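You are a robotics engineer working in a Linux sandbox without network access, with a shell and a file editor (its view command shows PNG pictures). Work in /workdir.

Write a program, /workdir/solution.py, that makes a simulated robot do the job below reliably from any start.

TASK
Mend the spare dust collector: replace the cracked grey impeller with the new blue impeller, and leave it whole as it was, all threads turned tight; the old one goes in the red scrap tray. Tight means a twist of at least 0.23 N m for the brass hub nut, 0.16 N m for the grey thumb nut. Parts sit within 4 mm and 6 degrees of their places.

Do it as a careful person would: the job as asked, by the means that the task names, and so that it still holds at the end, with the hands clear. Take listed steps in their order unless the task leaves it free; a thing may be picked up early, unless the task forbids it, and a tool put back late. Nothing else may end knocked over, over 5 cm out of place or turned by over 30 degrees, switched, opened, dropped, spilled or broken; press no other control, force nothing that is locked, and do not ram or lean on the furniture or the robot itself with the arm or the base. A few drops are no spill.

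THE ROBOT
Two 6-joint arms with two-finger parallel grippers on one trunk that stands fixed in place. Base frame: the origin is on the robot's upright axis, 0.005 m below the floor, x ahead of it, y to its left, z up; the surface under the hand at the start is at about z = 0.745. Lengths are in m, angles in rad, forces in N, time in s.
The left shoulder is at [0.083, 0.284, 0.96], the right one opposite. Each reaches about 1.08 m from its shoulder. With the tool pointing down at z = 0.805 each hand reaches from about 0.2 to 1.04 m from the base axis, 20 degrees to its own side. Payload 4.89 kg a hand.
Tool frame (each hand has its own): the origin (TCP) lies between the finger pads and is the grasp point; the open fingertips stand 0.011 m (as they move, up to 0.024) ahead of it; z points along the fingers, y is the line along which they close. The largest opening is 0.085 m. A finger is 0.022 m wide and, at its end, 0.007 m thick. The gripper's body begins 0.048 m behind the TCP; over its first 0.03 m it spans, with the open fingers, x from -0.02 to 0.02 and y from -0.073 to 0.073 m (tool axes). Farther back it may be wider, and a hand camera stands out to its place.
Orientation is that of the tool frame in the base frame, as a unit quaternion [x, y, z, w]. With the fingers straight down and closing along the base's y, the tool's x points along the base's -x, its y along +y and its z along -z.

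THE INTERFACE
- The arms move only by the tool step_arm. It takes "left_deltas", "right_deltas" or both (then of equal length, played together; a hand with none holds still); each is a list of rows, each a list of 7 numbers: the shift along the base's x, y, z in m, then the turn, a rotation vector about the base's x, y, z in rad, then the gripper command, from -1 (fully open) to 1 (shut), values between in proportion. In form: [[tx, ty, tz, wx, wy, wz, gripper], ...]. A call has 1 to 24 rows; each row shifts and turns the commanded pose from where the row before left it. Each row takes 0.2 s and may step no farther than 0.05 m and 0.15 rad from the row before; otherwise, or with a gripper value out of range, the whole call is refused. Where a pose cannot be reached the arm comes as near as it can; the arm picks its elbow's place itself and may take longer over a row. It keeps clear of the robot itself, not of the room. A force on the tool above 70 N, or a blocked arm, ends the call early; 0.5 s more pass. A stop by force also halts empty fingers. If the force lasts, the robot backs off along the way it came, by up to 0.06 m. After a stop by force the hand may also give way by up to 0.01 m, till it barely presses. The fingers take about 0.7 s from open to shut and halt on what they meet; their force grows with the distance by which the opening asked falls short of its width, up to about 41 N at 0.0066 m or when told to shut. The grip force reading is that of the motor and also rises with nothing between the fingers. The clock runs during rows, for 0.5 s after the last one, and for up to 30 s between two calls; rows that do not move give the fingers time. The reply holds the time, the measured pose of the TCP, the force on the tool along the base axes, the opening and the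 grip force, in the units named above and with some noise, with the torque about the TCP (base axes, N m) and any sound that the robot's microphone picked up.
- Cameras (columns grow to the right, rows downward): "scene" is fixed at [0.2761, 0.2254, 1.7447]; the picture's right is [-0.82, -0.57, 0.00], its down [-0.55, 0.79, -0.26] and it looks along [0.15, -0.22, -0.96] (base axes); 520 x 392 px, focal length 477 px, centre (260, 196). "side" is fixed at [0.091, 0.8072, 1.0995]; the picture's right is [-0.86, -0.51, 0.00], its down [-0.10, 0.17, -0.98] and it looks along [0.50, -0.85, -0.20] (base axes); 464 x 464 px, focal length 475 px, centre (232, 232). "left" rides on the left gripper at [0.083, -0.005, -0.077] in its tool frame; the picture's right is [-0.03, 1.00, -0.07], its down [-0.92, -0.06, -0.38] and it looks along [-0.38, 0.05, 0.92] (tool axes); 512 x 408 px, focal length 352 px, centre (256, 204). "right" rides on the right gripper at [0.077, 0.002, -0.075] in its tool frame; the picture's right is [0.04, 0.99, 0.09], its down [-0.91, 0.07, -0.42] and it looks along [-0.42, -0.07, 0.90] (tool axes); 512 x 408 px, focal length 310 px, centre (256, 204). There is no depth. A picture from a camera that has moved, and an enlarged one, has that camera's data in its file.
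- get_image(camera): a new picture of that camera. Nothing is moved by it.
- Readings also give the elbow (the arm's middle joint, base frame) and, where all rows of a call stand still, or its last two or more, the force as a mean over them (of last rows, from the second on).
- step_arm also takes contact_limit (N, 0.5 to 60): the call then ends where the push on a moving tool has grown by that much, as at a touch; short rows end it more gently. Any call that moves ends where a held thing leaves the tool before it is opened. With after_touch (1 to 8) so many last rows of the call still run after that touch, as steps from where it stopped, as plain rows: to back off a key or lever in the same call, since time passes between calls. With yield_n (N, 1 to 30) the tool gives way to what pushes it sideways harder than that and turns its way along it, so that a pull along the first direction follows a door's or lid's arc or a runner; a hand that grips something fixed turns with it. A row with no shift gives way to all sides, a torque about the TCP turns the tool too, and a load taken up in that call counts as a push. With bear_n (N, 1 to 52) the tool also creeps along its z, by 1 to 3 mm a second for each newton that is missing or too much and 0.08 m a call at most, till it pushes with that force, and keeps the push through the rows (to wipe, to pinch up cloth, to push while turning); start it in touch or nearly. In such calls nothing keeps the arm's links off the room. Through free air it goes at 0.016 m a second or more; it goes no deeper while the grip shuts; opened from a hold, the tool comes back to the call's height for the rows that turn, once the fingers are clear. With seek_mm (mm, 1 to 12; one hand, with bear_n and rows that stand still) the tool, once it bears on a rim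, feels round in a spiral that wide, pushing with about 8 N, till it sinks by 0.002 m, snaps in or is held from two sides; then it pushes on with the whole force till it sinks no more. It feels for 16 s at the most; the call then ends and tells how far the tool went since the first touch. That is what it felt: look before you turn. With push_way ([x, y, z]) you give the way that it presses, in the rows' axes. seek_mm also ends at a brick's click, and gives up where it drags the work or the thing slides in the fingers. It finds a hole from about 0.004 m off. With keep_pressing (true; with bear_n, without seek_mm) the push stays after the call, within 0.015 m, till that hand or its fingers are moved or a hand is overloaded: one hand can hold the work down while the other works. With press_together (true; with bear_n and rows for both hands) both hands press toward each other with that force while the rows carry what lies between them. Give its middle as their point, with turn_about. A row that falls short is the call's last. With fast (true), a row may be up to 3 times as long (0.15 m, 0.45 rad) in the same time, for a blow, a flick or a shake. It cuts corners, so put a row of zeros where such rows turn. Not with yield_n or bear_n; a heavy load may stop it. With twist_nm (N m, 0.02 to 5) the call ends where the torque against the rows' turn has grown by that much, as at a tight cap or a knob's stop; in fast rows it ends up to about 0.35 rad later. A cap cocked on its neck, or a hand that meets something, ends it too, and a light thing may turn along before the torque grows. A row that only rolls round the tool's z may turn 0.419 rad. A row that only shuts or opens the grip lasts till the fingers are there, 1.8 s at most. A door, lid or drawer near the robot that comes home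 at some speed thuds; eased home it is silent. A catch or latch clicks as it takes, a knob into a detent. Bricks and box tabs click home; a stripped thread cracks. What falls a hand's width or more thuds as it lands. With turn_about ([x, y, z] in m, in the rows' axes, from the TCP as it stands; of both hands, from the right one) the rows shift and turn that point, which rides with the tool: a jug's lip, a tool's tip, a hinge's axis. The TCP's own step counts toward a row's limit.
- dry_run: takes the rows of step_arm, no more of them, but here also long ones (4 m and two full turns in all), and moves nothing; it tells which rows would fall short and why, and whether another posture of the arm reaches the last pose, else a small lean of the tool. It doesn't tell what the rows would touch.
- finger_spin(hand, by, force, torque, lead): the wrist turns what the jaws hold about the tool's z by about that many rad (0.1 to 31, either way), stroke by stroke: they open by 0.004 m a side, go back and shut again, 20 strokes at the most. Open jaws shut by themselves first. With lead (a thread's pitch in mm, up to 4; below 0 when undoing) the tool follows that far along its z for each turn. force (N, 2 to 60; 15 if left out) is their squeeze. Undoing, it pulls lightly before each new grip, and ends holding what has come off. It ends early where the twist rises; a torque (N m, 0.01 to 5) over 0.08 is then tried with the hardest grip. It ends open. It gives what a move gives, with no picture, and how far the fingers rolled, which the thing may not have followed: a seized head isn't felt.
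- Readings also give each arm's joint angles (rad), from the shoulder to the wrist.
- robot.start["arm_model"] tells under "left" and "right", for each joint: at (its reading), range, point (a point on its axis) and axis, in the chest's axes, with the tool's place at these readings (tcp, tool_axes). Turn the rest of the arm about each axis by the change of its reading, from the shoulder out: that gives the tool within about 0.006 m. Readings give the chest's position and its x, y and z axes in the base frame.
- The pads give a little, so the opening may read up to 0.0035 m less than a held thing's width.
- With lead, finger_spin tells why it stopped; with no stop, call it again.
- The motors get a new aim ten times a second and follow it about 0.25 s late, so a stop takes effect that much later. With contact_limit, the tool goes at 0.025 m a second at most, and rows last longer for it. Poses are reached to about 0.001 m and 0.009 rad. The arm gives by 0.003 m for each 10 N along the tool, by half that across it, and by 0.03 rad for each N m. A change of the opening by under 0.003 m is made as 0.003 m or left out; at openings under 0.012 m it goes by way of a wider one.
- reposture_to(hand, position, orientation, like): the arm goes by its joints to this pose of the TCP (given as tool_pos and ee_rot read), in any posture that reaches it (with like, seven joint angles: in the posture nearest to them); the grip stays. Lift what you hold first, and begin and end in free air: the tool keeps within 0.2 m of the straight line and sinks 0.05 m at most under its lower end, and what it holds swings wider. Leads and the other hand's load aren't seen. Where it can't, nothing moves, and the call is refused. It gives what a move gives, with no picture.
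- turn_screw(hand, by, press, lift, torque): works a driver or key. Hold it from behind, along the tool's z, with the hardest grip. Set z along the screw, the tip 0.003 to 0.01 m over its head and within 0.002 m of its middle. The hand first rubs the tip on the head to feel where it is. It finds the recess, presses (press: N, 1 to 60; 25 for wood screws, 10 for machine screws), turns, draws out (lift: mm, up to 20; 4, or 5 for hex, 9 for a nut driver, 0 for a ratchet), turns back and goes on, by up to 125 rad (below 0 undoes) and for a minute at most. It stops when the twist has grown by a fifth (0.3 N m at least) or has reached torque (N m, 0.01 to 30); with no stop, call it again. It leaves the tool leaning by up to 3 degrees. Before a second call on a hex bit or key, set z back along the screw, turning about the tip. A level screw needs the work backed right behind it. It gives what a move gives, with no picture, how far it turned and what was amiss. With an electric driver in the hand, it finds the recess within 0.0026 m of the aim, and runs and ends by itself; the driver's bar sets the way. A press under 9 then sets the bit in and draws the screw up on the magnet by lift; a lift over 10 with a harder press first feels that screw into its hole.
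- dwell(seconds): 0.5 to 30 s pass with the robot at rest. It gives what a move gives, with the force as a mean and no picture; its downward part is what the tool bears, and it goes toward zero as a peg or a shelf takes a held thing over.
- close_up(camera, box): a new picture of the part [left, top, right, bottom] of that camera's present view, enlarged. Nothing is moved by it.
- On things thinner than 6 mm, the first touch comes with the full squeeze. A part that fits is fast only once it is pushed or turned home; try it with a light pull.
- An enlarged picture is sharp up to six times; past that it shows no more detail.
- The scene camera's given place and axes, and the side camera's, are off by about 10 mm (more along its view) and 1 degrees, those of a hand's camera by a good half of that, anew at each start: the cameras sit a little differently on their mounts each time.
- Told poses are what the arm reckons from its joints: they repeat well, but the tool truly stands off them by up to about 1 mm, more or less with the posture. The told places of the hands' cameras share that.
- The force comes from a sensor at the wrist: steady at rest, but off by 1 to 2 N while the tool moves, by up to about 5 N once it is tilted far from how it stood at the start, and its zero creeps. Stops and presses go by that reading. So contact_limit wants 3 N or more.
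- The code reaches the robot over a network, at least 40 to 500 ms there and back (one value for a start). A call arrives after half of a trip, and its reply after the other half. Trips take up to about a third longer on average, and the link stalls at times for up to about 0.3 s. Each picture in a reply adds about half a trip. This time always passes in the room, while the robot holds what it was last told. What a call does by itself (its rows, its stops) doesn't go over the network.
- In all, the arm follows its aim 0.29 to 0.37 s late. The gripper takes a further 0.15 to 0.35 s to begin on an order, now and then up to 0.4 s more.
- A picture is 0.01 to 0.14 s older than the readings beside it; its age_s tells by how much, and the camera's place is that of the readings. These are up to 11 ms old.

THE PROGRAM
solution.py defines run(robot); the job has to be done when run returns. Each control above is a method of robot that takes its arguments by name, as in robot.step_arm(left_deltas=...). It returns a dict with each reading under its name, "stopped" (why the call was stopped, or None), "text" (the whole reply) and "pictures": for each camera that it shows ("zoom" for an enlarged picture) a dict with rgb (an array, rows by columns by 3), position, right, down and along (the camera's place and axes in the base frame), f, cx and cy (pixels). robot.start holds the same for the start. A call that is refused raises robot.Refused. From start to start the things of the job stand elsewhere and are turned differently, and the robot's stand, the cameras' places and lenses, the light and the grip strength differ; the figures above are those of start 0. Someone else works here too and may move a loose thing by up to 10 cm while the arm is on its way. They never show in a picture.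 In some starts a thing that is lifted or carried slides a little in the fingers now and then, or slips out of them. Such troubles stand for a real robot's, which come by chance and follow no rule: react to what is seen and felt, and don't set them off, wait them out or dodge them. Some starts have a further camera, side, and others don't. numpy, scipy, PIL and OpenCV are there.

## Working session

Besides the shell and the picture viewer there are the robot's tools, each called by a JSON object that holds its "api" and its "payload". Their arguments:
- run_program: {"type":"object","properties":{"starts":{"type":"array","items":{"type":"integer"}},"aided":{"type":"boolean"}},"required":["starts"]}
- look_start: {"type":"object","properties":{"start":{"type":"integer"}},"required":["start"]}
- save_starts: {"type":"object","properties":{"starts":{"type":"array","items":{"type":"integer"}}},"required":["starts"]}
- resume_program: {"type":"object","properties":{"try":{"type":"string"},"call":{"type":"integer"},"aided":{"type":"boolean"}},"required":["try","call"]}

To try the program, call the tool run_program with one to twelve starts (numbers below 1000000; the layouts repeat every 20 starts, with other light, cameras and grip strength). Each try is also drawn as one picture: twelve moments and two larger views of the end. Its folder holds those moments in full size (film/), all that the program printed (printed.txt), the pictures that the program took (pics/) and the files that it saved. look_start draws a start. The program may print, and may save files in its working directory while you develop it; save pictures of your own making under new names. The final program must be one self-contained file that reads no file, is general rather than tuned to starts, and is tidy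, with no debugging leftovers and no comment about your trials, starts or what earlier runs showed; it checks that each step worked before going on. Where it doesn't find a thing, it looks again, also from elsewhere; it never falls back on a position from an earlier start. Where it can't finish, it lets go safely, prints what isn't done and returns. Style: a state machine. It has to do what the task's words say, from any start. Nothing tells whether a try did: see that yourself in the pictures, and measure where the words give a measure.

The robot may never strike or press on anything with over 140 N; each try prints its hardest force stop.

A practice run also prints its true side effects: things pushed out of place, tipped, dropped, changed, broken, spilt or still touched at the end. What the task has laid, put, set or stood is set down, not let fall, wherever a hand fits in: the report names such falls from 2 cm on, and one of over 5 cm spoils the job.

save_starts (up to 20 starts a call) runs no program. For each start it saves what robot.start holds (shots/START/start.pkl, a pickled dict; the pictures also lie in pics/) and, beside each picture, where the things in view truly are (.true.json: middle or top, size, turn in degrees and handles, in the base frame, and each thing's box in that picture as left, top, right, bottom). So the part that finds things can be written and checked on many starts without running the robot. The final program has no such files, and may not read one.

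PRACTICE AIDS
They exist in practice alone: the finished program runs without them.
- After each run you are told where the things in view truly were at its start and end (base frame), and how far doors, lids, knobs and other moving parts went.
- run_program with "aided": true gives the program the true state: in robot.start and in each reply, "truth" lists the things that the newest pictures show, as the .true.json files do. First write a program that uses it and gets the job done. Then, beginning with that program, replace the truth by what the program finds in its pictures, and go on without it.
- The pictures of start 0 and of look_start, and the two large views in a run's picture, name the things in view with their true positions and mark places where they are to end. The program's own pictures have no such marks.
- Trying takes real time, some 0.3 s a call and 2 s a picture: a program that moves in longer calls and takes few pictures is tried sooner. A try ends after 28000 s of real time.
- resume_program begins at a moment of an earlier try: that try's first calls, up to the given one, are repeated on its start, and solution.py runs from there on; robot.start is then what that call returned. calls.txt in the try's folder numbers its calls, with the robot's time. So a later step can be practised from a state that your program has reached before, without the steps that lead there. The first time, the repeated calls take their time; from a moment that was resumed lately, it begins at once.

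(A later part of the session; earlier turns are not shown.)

{"api": "run_program", "payload": {"starts": [75,65,68,71,80,81,82,83,84,86,87,89], "aided": true}}

```text
start 75: the program ran to its end; ended at 1423 s after 921 calls; force stops 3, the hardest at 93 N; side effects: dc case hangs over the edge; picture: runs/013_start75/film.png
truly, at the start (base frame, m): spare dust collector case middle [0.833, 0.166, 0.791], turned -158.0 degrees; blue impeller middle [0.745, -0.154, 0.747], turned 53.0 degrees; fan guard middle [0.833, 0.166, 0.812], turned -158.0 degrees; pleated filter cassette middle [0.833, 0.166, 0.823], turned -158.0 degrees; padded grille middle [0.833, 0.166, 0.834], turned -158.0 degrees; grey thumb nut middle [0.904, 0.196, 0.842], turned -158.0 degrees; grey thumb nut middle [0.762, 0.137, 0.842], turned -158.0 degrees; red scrap tray top [0.903, -0.158, 0.741], turned 90.0 degrees
truly, at the end (base frame, m): spare dust collector case middle [0.698, 0.206, 0.791], turned 137.0 degrees; blue impeller middle [0.701, 0.206, 0.771], turned -3.0 degrees; fan guard middle [0.698, 0.207, 0.812], turned -43.0 degrees; pleated filter cassette middle [0.7, 0.207, 0.823], turned -43.0 degrees; padded grille middle [0.698, 0.207, 0.834], turned -43.0 degrees; grey thumb nut middle [0.715, 0.074, 0.743], turned -153.0 degrees; grey thumb nut middle [0.753, 0.154, 0.842], turned 53.0 degrees; cracked grey impeller middle [0.882, -0.14, 0.752], turned -145.0 degrees; red scrap tray top [0.903, -0.158, 0.741], turned 90.0 degrees
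Setback: the left arm was stopped: stopped in row 1 (left hand): the held thing left the tool; the commanded p
Setback: the left arm was stopped: stopped in row 2 (left hand): the held thing left the tool; the commanded p
Setback: the fingers met something above the first thumb nut
Setback: the fingers met something above the first thumb nut
Setback: the left arm was stopped: stopped in row 1 (left hand): the force on the tool passed its limit at 76
Setback: the fingers met something above the first thumb nut
Setback: the fingers met something above the first thumb nut
Setback: the left arm was stopped: stopped in row 3 (left hand): the force on the tool passed its limit at 90
Setback: the left arm was stopped: stopped in row 3 (left hand): the force on the tool passed its limit at 93
Giving up: too many tries to fit the first thumb nut

start 65: the program ran to its end; ended at 980 s after 584 calls; force stops 0; side effects: none; picture: runs/013_start65/film.png
truly, at the start (base frame, m): spare dust collector case middle [0.437, 0.123, 0.786], turned -66.0 degrees; blue impeller middle [0.347, -0.1, 0.742], turned 5.0 degrees; fan guard middle [0.437, 0.123, 0.806], turned -66.0 degrees; pleated filter cassette middle [0.437, 0.123, 0.818], turned -66.0 degrees; padded grille middle [0.437, 0.123, 0.829], turned -66.0 degrees; grey thumb nut middle [0.406, 0.193, 0.837], turned -66.0 degrees; grey thumb nut middle [0.468, 0.052, 0.837], turned -66.0 degrees; red scrap tray top [0.497, -0.24, 0.735], turned 91.0 degrees; leaflet middle [0.699, 0.132, 0.874], turned -88.0 degrees; hand gel pump bottle middle [0.472, 0.473, 0.833], turned -1.0 degrees; red scrap tray middle [0.497, -0.24, 0.747], turned -89.0 degrees; dusting brush middle [0.744, -0.308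, 0.791], turned -13.0 degrees
truly, at the end (base frame, m): spare dust collector case middle [0.437, 0.123, 0.786], turned -66.0 degrees; blue impeller middle [0.347, -0.1, 0.742], turned 5.0 degrees; fan guard middle [0.371, 0.33, 0.737], turned -67.0 degrees; pleated filter cassette middle [0.35, 0.559, 0.74], turned -66.0 degrees; padded grille middle [0.658, 0.55, 0.751], turned -66.0 degrees; brass hub nut middle [0.29, 0.009, 0.737], turned -53.0 degrees; grey thumb nut middle [0.29, 0.079, 0.737], turned -31.0 degrees; grey thumb nut middle [0.507, -0.036, 0.737], turned -17.0 degrees; cracked grey impeller middle [0.303, -0.317, 0.742], turned -74.0 degrees; red scrap tray top [0.497, -0.24, 0.735], turned 91.0 degrees; hand scrub jar middle [0.26, 1.07, 0.751], turned -34.0 degrees; hand gel pump bottle middle [0.472, 0.473, 0.833], turned -1.0 degrees
Setback: the tray is not to be found in this arm's reach
Setback: the fingers met something above the cracked impeller
Setback: the cracked impeller is no longer where it was
Setback: the cracked impeller is no longer where it was
Setback: the cracked impeller is no longer where it was
Setback: the cracked impeller is no longer where it was
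Setback: the cracked impeller is no longer where it was
Setback: the cracked impeller is no longer where it was
Giving up: too many tries to scrap the cracked impeller

start 68: the program ran to its end; ended at 1113 s after 683 calls; force stops 0; side effects: none; picture: runs/013_start68/film.png
truly, at the start (base frame, m): spare dust collector case middle [0.474, 0.152, 0.793], turned -87.0 degrees; blue impeller middle [0.5, -0.027, 0.75], turned 104.0 degrees; fan guard middle [0.474, 0.152, 0.814], turned -87.0 degrees; pleated filter cassette middle [0.474, 0.152, 0.825], turned -87.0 degrees; padded grille middle [0.474, 0.152, 0.837], turned -87.0 degrees; grey thumb nut middle [0.471, 0.229, 0.844], turned -87.0 degrees; grey thumb nut middle [0.478, 0.076, 0.844], turned -87.0 degrees; red scrap tray top [0.481, -0.298, 0.743], turned 112.0 degrees; hand gel pump bottle middle [0.698, 0.293, 0.841], turned -117.0 degrees; small spray bottle middle [0.553, 0.43, 0.851], turned -94.0 degrees; leaflet middle [0.787, -0.084, 0.872], turned -84.0 degrees; red scrap tray middle [0.481, -0.298, 0.753], turned -68.0 degrees
truly, at the end (base frame, m): spare dust collector case middle [0.474, 0.153, 0.793], turned -88.0 degrees; blue impeller middle [0.5, -0.027, 0.75], turned 104.0 degrees; fan guard middle [0.381, 0.36, 0.745], turned -87.0 degrees; pleated filter cassette middle [0.39, 0.551, 0.748], turned -88.0 degrees; padded grille middle [0.731, 0.45, 0.759], turned -88.0 degrees; brass hub nut middle [0.34, 0.011, 0.745], turned -95.0 degrees; grey thumb nut middle [0.32, 0.149, 0.745], turned -105.0 degrees; grey thumb nut middle [0.328, 0.079, 0.745], turned -88.0 degrees; cracked grey impeller middle [0.535, -0.299, 0.767], turned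 -80.0 degrees; red scrap tray top [0.481, -0.298, 0.743], turned 112.0 degrees; small spray bottle middle [0.553, 0.43, 0.851], turned -94.0 degrees
Setback: the tray is not to be found in this arm's reach
Setback: the tray is not to be found in this arm's reach
Setback: the tray is not to be found in this arm's reach
Setback: the tray is not to be found in this arm's reach
Setback: the fingers did not close on the cracked impeller
Setback: the cracked impeller did not come to rest where it should
Setback: the tray is not to be found in this arm's reach
Setback: the tray is not to be found in this arm's reach
Giving up: too many tries to scrap the cracked impeller

start 71: the program ran to its end; ended at 1490 s after 927 calls; force stops 0; side effects: none; picture: runs/013_start71/film.png
truly, at the start (base frame, m): spare dust collector case middle [0.459, 0.318, 0.799], turned -35.0 degrees; blue impeller middle [0.41, 0.052, 0.755], turned -50.0 degrees; fan guard middle [0.459, 0.318, 0.82], turned -35.0 degrees; pleated filter cassette middle [0.459, 0.318, 0.831], turned -35.0 degrees; padded grille middle [0.459, 0.318, 0.843], turned -35.0 degrees; grey thumb nut middle [0.396, 0.363, 0.85], turned -35.0 degrees; grey thumb nut middle [0.523, 0.273, 0.85], turned -35.0 degrees; red scrap tray top [0.506, -0.146, 0.747], turned 119.0 degrees; small spray bottle middle [0.471, 0.629, 0.856], turned 58.0 degrees; leaflet middle [0.724, 0.006, 0.867], turned -88.0 degrees; red scrap tray middle [0.506, -0.146, 0.758], turned -61.0 degrees
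truly, at the end (base frame, m): spare dust collector case middle [0.374, 0.297, 0.799], turned 89.0 degrees; blue impeller middle [0.374, 0.3, 0.778], turned 88.0 degrees; fan guard middle [0.373, 0.298, 0.82], turned 89.0 degrees; pleated filter cassette middle [0.373, 0.297, 0.831], turned 89.0 degrees; padded grille middle [0.373, 0.298, 0.843], turned 89.0 degrees; grey thumb nut middle [0.373, 0.219, 0.85], turned 0.0 degrees; grey thumb nut middle [0.376, 0.375, 0.85], turned 136.0 degrees; cracked grey impeller middle [0.515, -0.151, 0.758], turned -55.0 degrees; red scrap tray top [0.506, -0.146, 0.747], turned 119.0 degrees; small spray bottle middle [0.471, 0.629, 0.856], turned 58.0 degrees
Setback: the tray is not to be found in this arm's reach
Setback: the fingers did not close on the cracked impeller
Setback: the cracked impeller did not come to rest where it should
Setback: the tray is not to be found in this arm's reach
The dust collector is mended.

start 80: the program ran to its end; ended at 1411 s after 748 calls; force stops 0; side effects: none; picture: runs/013_start80/film.png
truly, at the start (base frame, m): spare dust collector case middle [0.53, 0.168, 0.797], turned -41.0 degrees; blue impeller middle [0.35, -0.072, 0.755], turned 127.0 degrees; fan guard middle [0.53, 0.168, 0.817], turned -41.0 degrees; pleated filter cassette middle [0.53, 0.168, 0.828], turned -41.0 degrees; padded grille middle [0.53, 0.168, 0.839], turned -41.0 degrees; grey thumb nut middle [0.475, 0.216, 0.845], turned -41.0 degrees; grey thumb nut middle [0.585, 0.12, 0.845], turned -41.0 degrees; red scrap tray top [0.491, -0.174, 0.749], turned 61.0 degrees; leaflet middle [0.79, -0.033, 0.885], turned -92.0 degrees; red scrap tray middle [0.491, -0.174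, 0.761], turned -119.0 degrees
truly, at the end (base frame, m): spare dust collector case middle [0.529, 0.168, 0.797], turned -41.0 degrees; blue impeller middle [0.529, 0.171, 0.778], turned 103.0 degrees; fan guard middle [0.531, 0.168, 0.817], turned -41.0 degrees; pleated filter cassette middle [0.531, 0.168, 0.828], turned -41.0 degrees; padded grille middle [0.53, 0.167, 0.839], turned -41.0 degrees; grey thumb nut middle [0.474, 0.216, 0.845], turned -95.0 degrees; grey thumb nut middle [0.585, 0.12, 0.845], turned 78.0 degrees; cracked grey impeller middle [0.496, -0.173, 0.76], turned -11.0 degrees; red scrap tray top [0.491, -0.174, 0.749], turned 61.0 degrees
Setback: the fingers did not close on the hub nut
Setback: the unit cannot be made out
The dust collector is mended.

start 81: the program ran to its end; ended at 1441 s after 916 calls; force stops 5, the hardest at 89 N; side effects: none; picture: runs/013_start81/film.png
truly, at the start (base frame, m): spare dust collector case middle [0.436, 0.116, 0.799], turned -94.0 degrees; blue impeller middle [0.46, -0.198, 0.757], turned -105.0 degrees; fan guard middle [0.436, 0.116, 0.82], turned -94.0 degrees; pleated filter cassette middle [0.436, 0.116, 0.831], turned -94.0 degrees; padded grille middle [0.436, 0.116, 0.842], turned -94.0 degrees; grey thumb nut middle [0.442, 0.191, 0.849], turned -94.0 degrees; grey thumb nut middle [0.431, 0.041, 0.849], turned -94.0 degrees; red scrap tray top [0.62, -0.216, 0.75], turned 90.0 degrees; red scrap tray middle [0.62, -0.216, 0.762], turned -90.0 degrees; polish remover bottle middle [0.855, -0.193, 0.814], turned 66.0 degrees; leaflet middle [0.752, 0.139, 0.883], turned -74.0 degrees
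truly, at the end (base frame, m): spare dust collector case middle [0.371, 0.005, 0.799], turned -142.0 degrees; blue impeller middle [0.369, 0.003, 0.78], turned -140.0 degrees; fan guard middle [0.37, 0.005, 0.82], turned 38.0 degrees; pleated filter cassette middle [0.37, 0.004, 0.831], turned 38.0 degrees; padded grille middle [0.37, 0.004, 0.842], turned 38.0 degrees; grey thumb nut middle [0.444, -0.065, 0.752], turned -93.0 degrees; grey thumb nut middle [0.43, 0.051, 0.849], turned -160.0 degrees; cracked grey impeller middle [0.636, -0.222, 0.761], turned -56.0 degrees; red scrap tray top [0.62, -0.216, 0.75], turned 90.0 degrees
Setback: the filter slipped out of the fingers
Setback: the left arm was stopped: stopped in row 11 (left hand): the held thing left the tool; the commanded
Setback: the left arm was stopped: stopped in row 1 (left hand): the force on the tool passed its limit at 81
Setback: the first thumb nut is no longer where it was
Setback: the left arm was stopped: stopped in row 1 (left hand): the held thing left the tool; the commanded p
Setback: the fingers met something above the first thumb nut
Setback: the left arm was stopped: stopped in row 2 (left hand): the force on the tool passed its limit at 89
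Setback: the left arm was stopped: stopped in row 2 (left hand): the force on the tool passed its limit at 76
Setback: the left arm was stopped: stopped in row 5 (left hand): the force on the tool passed its limit at 85
Setback: the left arm was stopped: stopped in row 5 (left hand): the force on the tool passed its limit at 81
Giving up: too many tries to fit the first thumb nut

start 82: the program ran to its end; ended at 1431 s after 901 calls; force stops 1, the hardest at 117 N; side effects: dc nut on the floor; picture: runs/013_start82/film.png
truly, at the start (base frame, m): spare dust collector case middle [0.518, 0.125, 0.785], turned -99.0 degrees; blue impeller middle [0.493, -0.042, 0.743], turned 65.0 degrees; fan guard middle [0.518, 0.125, 0.805], turned -99.0 degrees; pleated filter cassette middle [0.518, 0.125, 0.816], turned -99.0 degrees; padded grille middle [0.518, 0.125, 0.827], turned -99.0 degrees; grey thumb nut middle [0.53, 0.198, 0.834], turned -99.0 degrees; grey thumb nut middle [0.506, 0.052, 0.834], turned -99.0 degrees; red scrap tray top [0.603, -0.236, 0.737], turned 72.0 degrees; small spray bottle middle [0.663, 0.571, 0.845], turned -168.0 degrees; red scrap tray middle [0.603, -0.236, 0.747], turned -108.0 degrees; leaflet middle [0.787, 0.178, 0.87], turned -93.0 degrees; polish remover bottle middle [0.924, 0.522, 0.801], turned -21.0 degrees
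truly, at the end (base frame, m): spare dust collector case middle [0.406, 0.177, 0.785], turned 121.0 degrees; blue impeller middle [0.406, 0.174, 0.766], turned -94.0 degrees; fan guard middle [0.407, 0.177, 0.805], turned -59.0 degrees; pleated filter cassette middle [0.408, 0.177, 0.816], turned -60.0 degrees; padded grille middle [0.405, 0.178, 0.827], turned -59.0 degrees; grey thumb nut middle [-0.228, 0.473, -0.001], turned 9.0 degrees; grey thumb nut middle [0.444, 0.114, 0.834], turned 138.0 degrees; cracked grey impeller middle [0.594, -0.251, 0.747], turned -73.0 degrees; red scrap tray top [0.603, -0.236, 0.737], turned 72.0 degrees; small spray bottle middle [0.663, 0.571, 0.845], turned -168.0 degrees
Setback: the tray is not to be found in this arm's reach
Setback: the left arm was stopped: stopped in row 2 (left hand): the held thing left the tool; the commanded p
Setback: the left arm was stopped: stopped in row 3 (left hand): the force on the tool passed its limit at 117
Setback: the fingers did not close on the first thumb nut
Setback: the fingers met something above the first thumb nut
Setback: the fingers met something above the first thumb nut
Setback: the hand met something on its way down
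Giving up: the first thumb nut is out of reach

start 83: the program ran to its end; ended at 1290 s after 783 calls; force stops 0; side effects: none; picture: runs/013_start83/film.png
truly, at the start (base frame, m): spare dust collector case middle [0.477, 0.14, 0.79], turned -131.0 degrees; blue impeller middle [0.367, -0.085, 0.748], turned -42.0 degrees; fan guard middle [0.477, 0.14, 0.81], turned -131.0 degrees; pleated filter cassette middle [0.477, 0.14, 0.821], turned -131.0 degrees; padded grille middle [0.477, 0.14, 0.832], turned -131.0 degrees; grey thumb nut middle [0.525, 0.196, 0.838], turned -131.0 degrees; grey thumb nut middle [0.429, 0.085, 0.838], turned -131.0 degrees; red scrap tray top [0.54, -0.189, 0.742], turned 94.0 degrees; bag of cotton pads middle [0.566, 0.427, 0.838], turned 168.0 degrees; leaflet middle [0.759, 0.069, 0.874], turned -89.0 degrees; red scrap tray middle [0.54, -0.189, 0.754], turned -86.0 degrees; dusting brush middle [0.799, 0.404, 0.798], turned -46.0 degrees
truly, at the end (base frame, m): spare dust collector case middle [0.271, 0.283, 0.79], turned -70.0 degrees; blue impeller middle [0.274, 0.284, 0.771], turned 4.0 degrees; fan guard middle [0.27, 0.283, 0.81], turned 110.0 degrees; pleated filter cassette middle [0.269, 0.282, 0.82], turned 110.0 degrees; padded grille middle [0.27, 0.283, 0.832], turned 110.0 degrees; grey thumb nut middle [0.296, 0.214, 0.838], turned 1.0 degrees; grey thumb nut middle [0.246, 0.352, 0.838], turned 147.0 degrees; cracked grey impeller middle [0.536, -0.18, 0.752], turned -143.0 degrees; red scrap tray top [0.541, -0.189, 0.742], turned 94.0 degrees; polish remover bottle middle [0.477, -0.474, 0.806], turned -23.0 degrees
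Setback: the fingers met something above the fan guard
Setback: the unit cannot be made out
Setback: the unit cannot be made out
The dust collector is mended.

start 84: the program ran to its end; ended at 1435 s after 873 calls; force stops 0; side effects: none; picture: runs/013_start84/film.png
truly, at the start (base frame, m): spare dust collector case middle [0.561, 0.111, 0.784], turned -45.0 degrees; blue impeller middle [0.438, -0.217, 0.741], turned -104.0 degrees; fan guard middle [0.561, 0.111, 0.805], turned -45.0 degrees; pleated filter cassette middle [0.561, 0.111, 0.816], turned -45.0 degrees; padded grille middle [0.561, 0.111, 0.827], turned -45.0 degrees; grey thumb nut middle [0.508, 0.165, 0.834], turned -45.0 degrees; grey thumb nut middle [0.614, 0.057, 0.834], turned -45.0 degrees; red scrap tray top [0.618, -0.194, 0.735], turned 96.0 degrees; red scrap tray middle [0.618, -0.194, 0.746], turned -84.0 degrees; leaflet middle [0.88, -0.05, 0.871], turned -82.0 degrees; small spray bottle middle [0.728, -0.425, 0.843], turned 178.0 degrees
truly, at the end (base frame, m): spare dust collector case middle [0.56, 0.111, 0.784], turned -45.0 degrees; blue impeller middle [0.559, 0.109, 0.764], turned -118.0 degrees; fan guard middle [0.56, 0.11, 0.804], turned -45.0 degrees; pleated filter cassette middle [0.56, 0.111, 0.816], turned -45.0 degrees; padded grille middle [0.56, 0.112, 0.827], turned -45.0 degrees; grey thumb nut middle [0.507, 0.165, 0.834], turned 86.0 degrees; grey thumb nut middle [0.613, 0.058, 0.834], turned 89.0 degrees; cracked grey impeller middle [0.619, -0.198, 0.745], turned -71.0 degrees; red scrap tray top [0.618, -0.194, 0.735], turned 96.0 degrees
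Setback: the fan guard slipped out of the fingers
The dust collector is mended.

start 86: the program ran to its end; ended at 1355 s after 775 calls; force stops 0; side effects: none; picture: runs/013_start86/film.png
truly, at the start (base frame, m): spare dust collector case middle [0.498, 0.276, 0.786], turned -70.0 degrees; blue impeller middle [0.533, 0.042, 0.744], turned 143.0 degrees; fan guard middle [0.498, 0.276, 0.806], turned -70.0 degrees; pleated filter cassette middle [0.498, 0.276, 0.817], turned -70.0 degrees; padded grille middle [0.498, 0.276, 0.828], turned -70.0 degrees; grey thumb nut middle [0.472, 0.346, 0.835], turned -70.0 degrees; grey thumb nut middle [0.523, 0.206, 0.835], turned -70.0 degrees; red scrap tray top [0.544, -0.192, 0.737], turned 94.0 degrees; leaflet middle [0.834, 0.1, 0.86], turned -86.0 degrees; red scrap tray middle [0.544, -0.192, 0.748], turned -86.0 degrees
truly, at the end (base frame, m): spare dust collector case middle [0.346, 0.17, 0.786], turned -70.0 degrees; blue impeller middle [0.344, 0.172, 0.766], turned 151.0 degrees; fan guard middle [0.345, 0.17, 0.806], turned 110.0 degrees; pleated filter cassette middle [0.345, 0.169, 0.817], turned 109.0 degrees; padded grille middle [0.346, 0.17, 0.828], turned 110.0 degrees; grey thumb nut middle [0.372, 0.1, 0.835], turned 107.0 degrees; grey thumb nut middle [0.321, 0.24, 0.835], turned -147.0 degrees; cracked grey impeller middle [0.551, -0.199, 0.747], turned -68.0 degrees; red scrap tray top [0.544, -0.192, 0.737], turned 94.0 degrees; small spray bottle middle [0.503, -0.48, 0.845], turned 169.0 degrees
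Setback: the unit cannot be made out
The dust collector is mended.

start 87: the program ran to its end; ended at 1410 s after 832 calls; force stops 0; side effects: none; picture: runs/013_start87/film.png
truly, at the start (base frame, m): spare dust collector case middle [0.603, 0.147, 0.799], turned -125.0 degrees; blue impeller middle [0.486, -0.26, 0.754], turned 10.0 degrees; fan guard middle [0.603, 0.147, 0.82], turned -125.0 degrees; pleated filter cassette middle [0.603, 0.147, 0.831], turned -125.0 degrees; padded grille middle [0.603, 0.147, 0.843], turned -125.0 degrees; grey thumb nut middle [0.648, 0.21, 0.85], turned -125.0 degrees; grey thumb nut middle [0.559, 0.083, 0.85], turned -125.0 degrees; red scrap tray top [0.669, -0.241, 0.748], turned 80.0 degrees; red scrap tray middle [0.669, -0.241, 0.759], turned -100.0 degrees; leaflet middle [0.883, -0.035, 0.884], turned -89.0 degrees
truly, at the end (base frame, m): spare dust collector case middle [0.603, 0.148, 0.799], turned -125.0 degrees; blue impeller middle [0.607, 0.148, 0.778], turned 19.0 degrees; fan guard middle [0.604, 0.147, 0.82], turned -125.0 degrees; pleated filter cassette middle [0.604, 0.147, 0.831], turned -125.0 degrees; padded grille middle [0.604, 0.148, 0.843], turned -125.0 degrees; grey thumb nut middle [0.648, 0.212, 0.85], turned -81.0 degrees; grey thumb nut middle [0.559, 0.084, 0.85], turned 129.0 degrees; cracked grey impeller middle [0.671, -0.242, 0.759], turned -142.0 degrees; red scrap tray top [0.669, -0.241, 0.748], turned 80.0 degrees
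Setback: the blue impeller does not go onto its seat
The dust collector is mended.

start 89: the program ran to its end; ended at 1336 s after 731 calls; force stops 0; side effects: none; picture: runs/013_start89/film.png
truly, at the start (base frame, m): spare dust collector case middle [0.424, 0.166, 0.786], turned -71.0 degrees; blue impeller middle [0.377, -0.069, 0.743], turned -142.0 degrees; fan guard middle [0.424, 0.166, 0.807], turned -71.0 degrees; pleated filter cassette middle [0.424, 0.166, 0.818], turned -71.0 degrees; padded grille middle [0.424, 0.166, 0.829], turned -71.0 degrees; grey thumb nut middle [0.4, 0.237, 0.836], turned -71.0 degrees; grey thumb nut middle [0.448, 0.094, 0.836], turned -71.0 degrees; red scrap tray top [0.564, -0.205, 0.736], turned 102.0 degrees; bag of cotton pads middle [0.658, 0.538, 0.832], turned 173.0 degrees; red scrap tray middle [0.564, -0.205, 0.747], turned -78.0 degrees; leaflet middle [0.779, 0.159, 0.863], turned -70.0 degrees
truly, at the end (base frame, m): spare dust collector case middle [0.432, 0.184, 0.786], turned -17.0 degrees; blue impeller middle [0.431, 0.182, 0.766], turned -90.0 degrees; fan guard middle [0.431, 0.184, 0.807], turned -17.0 degrees; pleated filter cassette middle [0.431, 0.183, 0.818], turned -17.0 degrees; padded grille middle [0.433, 0.184, 0.829], turned -17.0 degrees; grey thumb nut middle [0.359, 0.206, 0.836], turned -152.0 degrees; grey thumb nut middle [0.504, 0.162, 0.836], turned -106.0 degrees; cracked grey impeller middle [0.566, -0.205, 0.747], turned -61.0 degrees; red scrap tray top [0.564, -0.205, 0.736], turned 102.0 degrees
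Setback: the fan guard slipped out of the fingers
Setback: the left arm was stopped: stopped in row 1 (left hand): the held thing left the tool; the commanded p
The dust collector is mended.
```

```bash
cd /workdir
cat seg.sh sb.sh; for s in 75 71 81 82 83 86 89 80 84 87; do echo "== $s"; grep -E "^TIGHT|^Setback|^STATE (tighten|screw_down|loosen)|T .*case" runs/013_start$s/log.txt | awk '/T .*case/{k=$0; gsub(/.*case/,"",k); split(k,a,"]"); split(a[2],b," "); if (n++==0 || (b[1]-last)^2>16) {print "   case",k; last=b[1]}; next} {print}' | cut -c1-130 | grep -v "^STATE loosen"; done
```

```text
#!/bin/bash
# seg.sh run_dir first_call last_call [width]
awk -v a=$2 -v b=$3 '/^  #[0-9]+/{n=substr($1,2)+0} n>=a && n<=b' runs/$1/log.txt | sed -E "s/ step l / /; s/, /,/g; s/'contact_limit': /cl/; s/stopped in row ([0-9]+) \(left hand\): the force on the tool changed by as much as was asked.*/TOUCH \1/; s/; the commanded pose.*//" | cut -c1-${4:-210}
#!/bin/bash
# sb.sh run pattern before after [width]: log around first match
grep -m1 -B$3 -A$4 "$2" runs/$1/log.txt | sed -E "s/ step l / /; s/, /,/g; s/'contact_limit': /cl/; s/stopped in row ([0-9]+) \(left hand\): the force on the tool changed by as much as was asked.*/TOUCH \1/; s/; the commanded pose.*//; s/ sc [0-9.]+//; s/ +/ /g" | cut -c1-${5:-170}
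== 75
   case  [0.833, 0.166, 0.791] -158.0 0 [0.737, 0.845]
Setback: the left arm was stopped: stopped in row 1 (left hand): the held thing left the tool; the commanded pose is now the measu
STATE screw_down fit hub nut t=736 call=430 cpu=45
STATE tighten fit hub nut t=824 call=468 cpu=45
TIGHT hub nut True 15 24 32 42 51 60
   case  [0.831, 0.167, 0.791] 9.0 0 [0.737, 0.845]
STATE screw_down fit second thumb nut t=1044 call=664 cpu=48
STATE tighten fit second thumb nut t=1133 call=704 cpu=49
TIGHT second thumb nut True 14 17 16 28 26 39 45
   case  [0.699, 0.206, 0.791] 138.0 0 [0.737, 0.845]
Setback: the left arm was stopped: stopped in row 2 (left hand): the held thing left the tool; the commanded pose is now the measu
Setback: the fingers met something above the first thumb nut
Setback: the fingers met something above the first thumb nut
Setback: the left arm was stopped: stopped in row 1 (left hand): the force on the tool passed its limit at 76 N (the readings are 
Setback: the fingers met something above the first thumb nut
Setback: the fingers met something above the first thumb nut
Setback: the left arm was stopped: stopped in row 3 (left hand): the force on the tool passed its limit at 90 N (the readings are 
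Setback: the left arm was stopped: stopped in row 3 (left hand): the force on the tool passed its limit at 93 N (the readings are 
== 71
   case  [0.459, 0.318, 0.799] -35.0 0 [0.744, 0.854]
Setback: the tray is not to be found in this arm's reach
Setback: the fingers did not close on the cracked impeller
Setback: the cracked impeller did not come to rest where it should
Setback: the tray is not to be found in this arm's reach
STATE screw_down fit hub nut t=970 call=579 cpu=62
STATE tighten fit hub nut t=1058 call=617 cpu=62
TIGHT hub nut True 28 34 37 46 52
STATE screw_down fit second thumb nut t=1218 call=764 cpu=65
STATE tighten fit second thumb nut t=1314 call=804 cpu=65
TIGHT second thumb nut True 12 7 20 25 32 23 35 56
   case  [0.446, 0.247, 0.799] 22.0 0 [0.744, 0.854]
STATE screw_down fit first thumb nut t=1366 call=856 cpu=67
STATE tighten fit first thumb nut t=1452 call=896 cpu=67
TIGHT first thumb nut True 12 15 19 33 39 31
   case  [0.374, 0.297, 0.799] 89.0 0 [0.744, 0.854]
== 81
   case  [0.436, 0.116, 0.799] -94.0 0 [0.746, 0.853]
Setback: the filter slipped out of the fingers
Setback: the left arm was stopped: stopped in row 11 (left hand): the held thing left the tool; the commanded pose is now the meas
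   case  [0.436, 0.116, 0.799] -89.0 0 [0.746, 0.853]
STATE screw_down fit hub nut t=719 call=419 cpu=62
STATE tighten fit hub nut t=809 call=458 cpu=62
TIGHT hub nut True 10 28 39 48 54 56
   case  [0.436, 0.116, 0.799] 73.0 0 [0.746, 0.853]
STATE screw_down fit second thumb nut t=996 call=616 cpu=65
STATE tighten fit second thumb nut t=1084 call=655 cpu=65
TIGHT second thumb nut True 6 15 16 26 33 39 39
   case  [0.352, 0.004, 0.799] -148.0 0 [0.746, 0.853]
Setback: the left arm was stopped: stopped in row 1 (left hand): the force on the tool passed its limit at 81 N (the readings are 
   case  [0.37, 0.003, 0.799] -143.0 0 [0.746, 0.853]
Setback: the first thumb nut is no longer where it was
Setback: the left arm was stopped: stopped in row 1 (left hand): the held thing left the tool; the commanded pose is now the measu
Setback: the fingers met something above the first thumb nut
Setback: the left arm was stopped: stopped in row 2 (left hand): the force on the tool passed its limit at 89 N (the readings are 
Setback: the left arm was stopped: stopped in row 2 (left hand): the force on the tool passed its limit at 76 N (the readings are 
Setback: the left arm was stopped: stopped in row 5 (left hand): the force on the tool passed its limit at 85 N (the readings are 
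Setback: the left arm was stopped: stopped in row 5 (left hand): the force on the tool passed its limit at 81 N (the readings are 
== 82
   case  [0.518, 0.125, 0.785] -99.0 0 [0.733, 0.837]
Setback: the tray is not to be found in this arm's reach
STATE screw_down fit hub nut t=724 call=415 cpu=49
STATE tighten fit hub nut t=828 call=459 cpu=49
TIGHT hub nut True 20 10 35 49 37 65 64
   case  [0.517, 0.125, 0.785] 9.0 0 [0.733, 0.837]
STATE screw_down fit second thumb nut t=990 call=597 cpu=52
STATE tighten fit second thumb nut t=1097 call=642 cpu=52
TIGHT second thumb nut True 0 16 8 20 27 32 37 31
   case  [0.406, 0.177, 0.785] 121.0 0 [0.733, 0.837]
Setback: the left arm was stopped: stopped in row 2 (left hand): the held thing left the tool; the commanded pose is now the measu
Setback: the left arm was stopped: stopped in row 3 (left hand): the force on the tool passed its limit at 117 N (the readings are
Setback: the fingers did not close on the first thumb nut
Setback: the fingers met something above the first thumb nut
Setback: the fingers met something above the first thumb nut
Setback: the hand met something on its way down
== 83
   case  [0.477, 0.14, 0.79] -131.0 0 [0.738, 0.842]
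STATE screw_down fit hub nut t=635 call=351 cpu=47
STATE tighten fit hub nut t=725 call=389 cpu=47
TIGHT hub nut True 20 26 27 39 47 56
   case  [0.476, 0.14, 0.79] 17.0 0 [0.738, 0.842]
Setback: the fingers met something above the fan guard
Setback: the unit cannot be made out
STATE screw_down fit second thumb nut t=948 call=570 cpu=52
STATE tighten fit second thumb nut t=1039 call=609 cpu=52
TIGHT second thumb nut True 0 10 14 20 21 31 37 45
   case  [0.351, 0.166, 0.79] 139.0 0 [0.738, 0.842]
Setback: the unit cannot be made out
STATE screw_down fit first thumb nut t=1158 call=712 cpu=55
STATE tighten fit first thumb nut t=1250 call=751 cpu=56
TIGHT first thumb nut True 13 16 20 22 34 33 45 54
   case  [0.271, 0.283, 0.79] -70.0 0 [0.738, 0.842]
== 86
   case  [0.498, 0.276, 0.786] -70.0 0 [0.733, 0.839]
STATE screw_down fit hub nut t=667 call=345 cpu=38
STATE tighten fit hub nut t=760 call=383 cpu=38
TIGHT hub nut True 9 30 34 51 52 64
   case  [0.496, 0.276, 0.786] 78.0 0 [0.733, 0.839]
STATE screw_down fit second thumb nut t=943 call=523 cpu=41
STATE tighten fit second thumb nut t=1034 call=560 cpu=41
TIGHT second thumb nut False 1 9 16 21 26 21 30 40 -4
STATE screw_down fit second thumb nut t=1055 call=576 cpu=42
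STATE tighten fit second thumb nut t=1060 call=580 cpu=42
TIGHT second thumb nut True 42 47 54 50
   case  [0.427, 0.153, 0.786] -136.0 0 [0.733, 0.839]
Setback: the unit cannot be made out
STATE screw_down fit first thumb nut t=1217 call=703 cpu=47
STATE tighten fit first thumb nut t=1309 call=742 cpu=47
TIGHT first thumb nut True 9 6 12 24 27 23 32 39
   case  [0.346, 0.17, 0.786] -70.0 0 [0.733, 0.839]
== 89
   case  [0.424, 0.166, 0.786] -71.0 0 [0.732, 0.84]
Setback: the fan guard slipped out of the fingers
STATE screw_down fit hub nut t=743 call=380 cpu=55
STATE tighten fit hub nut t=825 call=414 cpu=55
TIGHT hub nut True 28 34 37 49 56
   case  [0.423, 0.166, 0.786] -32.0 0 [0.732, 0.84]
Setback: the left arm was stopped: stopped in row 1 (left hand): the held thing left the tool; the commanded pose is now the measu
STATE screw_down fit second thumb nut t=1056 call=587 cpu=65
STATE tighten fit second thumb nut t=1149 call=625 cpu=65
TIGHT second thumb nut True 13 7 10 24 28 35 45 46
STATE screw_down fit first thumb nut t=1197 call=663 cpu=66
STATE tighten fit first thumb nut t=1290 call=701 cpu=66
TIGHT first thumb nut True 28 33 25 33 40
   case  [0.432, 0.184, 0.786] -17.0 0 [0.732, 0.84]
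== 80
   case  [0.53, 0.168, 0.797] -41.0 0 [0.745, 0.849]
Setback: the fingers did not close on the hub nut
STATE screw_down fit hub nut t=737 call=371 cpu=44
STATE tighten fit hub nut t=839 call=411 cpu=45
TIGHT hub nut False 18 17 20 25 30 32 37 32 25 20 13 12 18 31 31 25 25 15
STATE screw_down fit hub nut t=871 call=435 cpu=45
STATE tighten fit hub nut t=877 call=439 cpu=45
TIGHT hub nut True 23 35 31 27 19 10 11 19 28 25 25 22 17 27 37 38 30 27
Setback: the unit cannot be made out
STATE screw_down fit second thumb nut t=1107 call=597 cpu=47
STATE tighten fit second thumb nut t=1206 call=635 cpu=47
TIGHT second thumb nut True 12 15 14 17 17 17 21 24 28 28 23 17 14 14 22 26 20 26
STATE screw_down fit first thumb nut t=1265 call=681 cpu=48
STATE tighten fit first thumb nut t=1364 call=719 cpu=48
TIGHT first thumb nut True 17 14 21 17 22 23 25 24 28 28 39
== 84
   case  [0.561, 0.111, 0.784] -45.0 0 [0.731, 0.838]
STATE screw_down fit hub nut t=679 call=364 cpu=44
STATE tighten fit hub nut t=786 call=408 cpu=44
TIGHT hub nut True 21 32 37 34 28 23 18 26 33 34 33 28 28 30 36 45 40 36
Setback: the fan guard slipped out of the fingers
STATE screw_down fit second thumb nut t=1101 call=681 cpu=55
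STATE tighten fit second thumb nut t=1211 call=726 cpu=56
TIGHT second thumb nut True 19 15 24 24 28 33 35 42
STATE screw_down fit first thumb nut t=1290 call=801 cpu=57
STATE tighten fit first thumb nut t=1401 call=848 cpu=57
TIGHT first thumb nut True 20 20 22 30 32 32 34
== 87
   case  [0.603, 0.147, 0.799] -125.0 0 [0.743, 0.854]
Setback: the blue impeller does not go onto its seat
STATE screw_down fit hub nut t=838 call=507 cpu=46
STATE tighten fit hub nut t=949 call=552 cpu=47
TIGHT hub nut True 14 21 45 51 37 66
STATE screw_down fit second thumb nut t=1111 call=681 cpu=48
STATE tighten fit second thumb nut t=1224 call=726 cpu=48
TIGHT second thumb nut True 3 12 4 16 19 21 30 39 38
STATE screw_down fit first thumb nut t=1266 call=764 cpu=49
STATE tighten fit first thumb nut t=1379 call=809 cpu=49
TIGHT first thumb nut True 11 2 19 21 28 27 37 31
```

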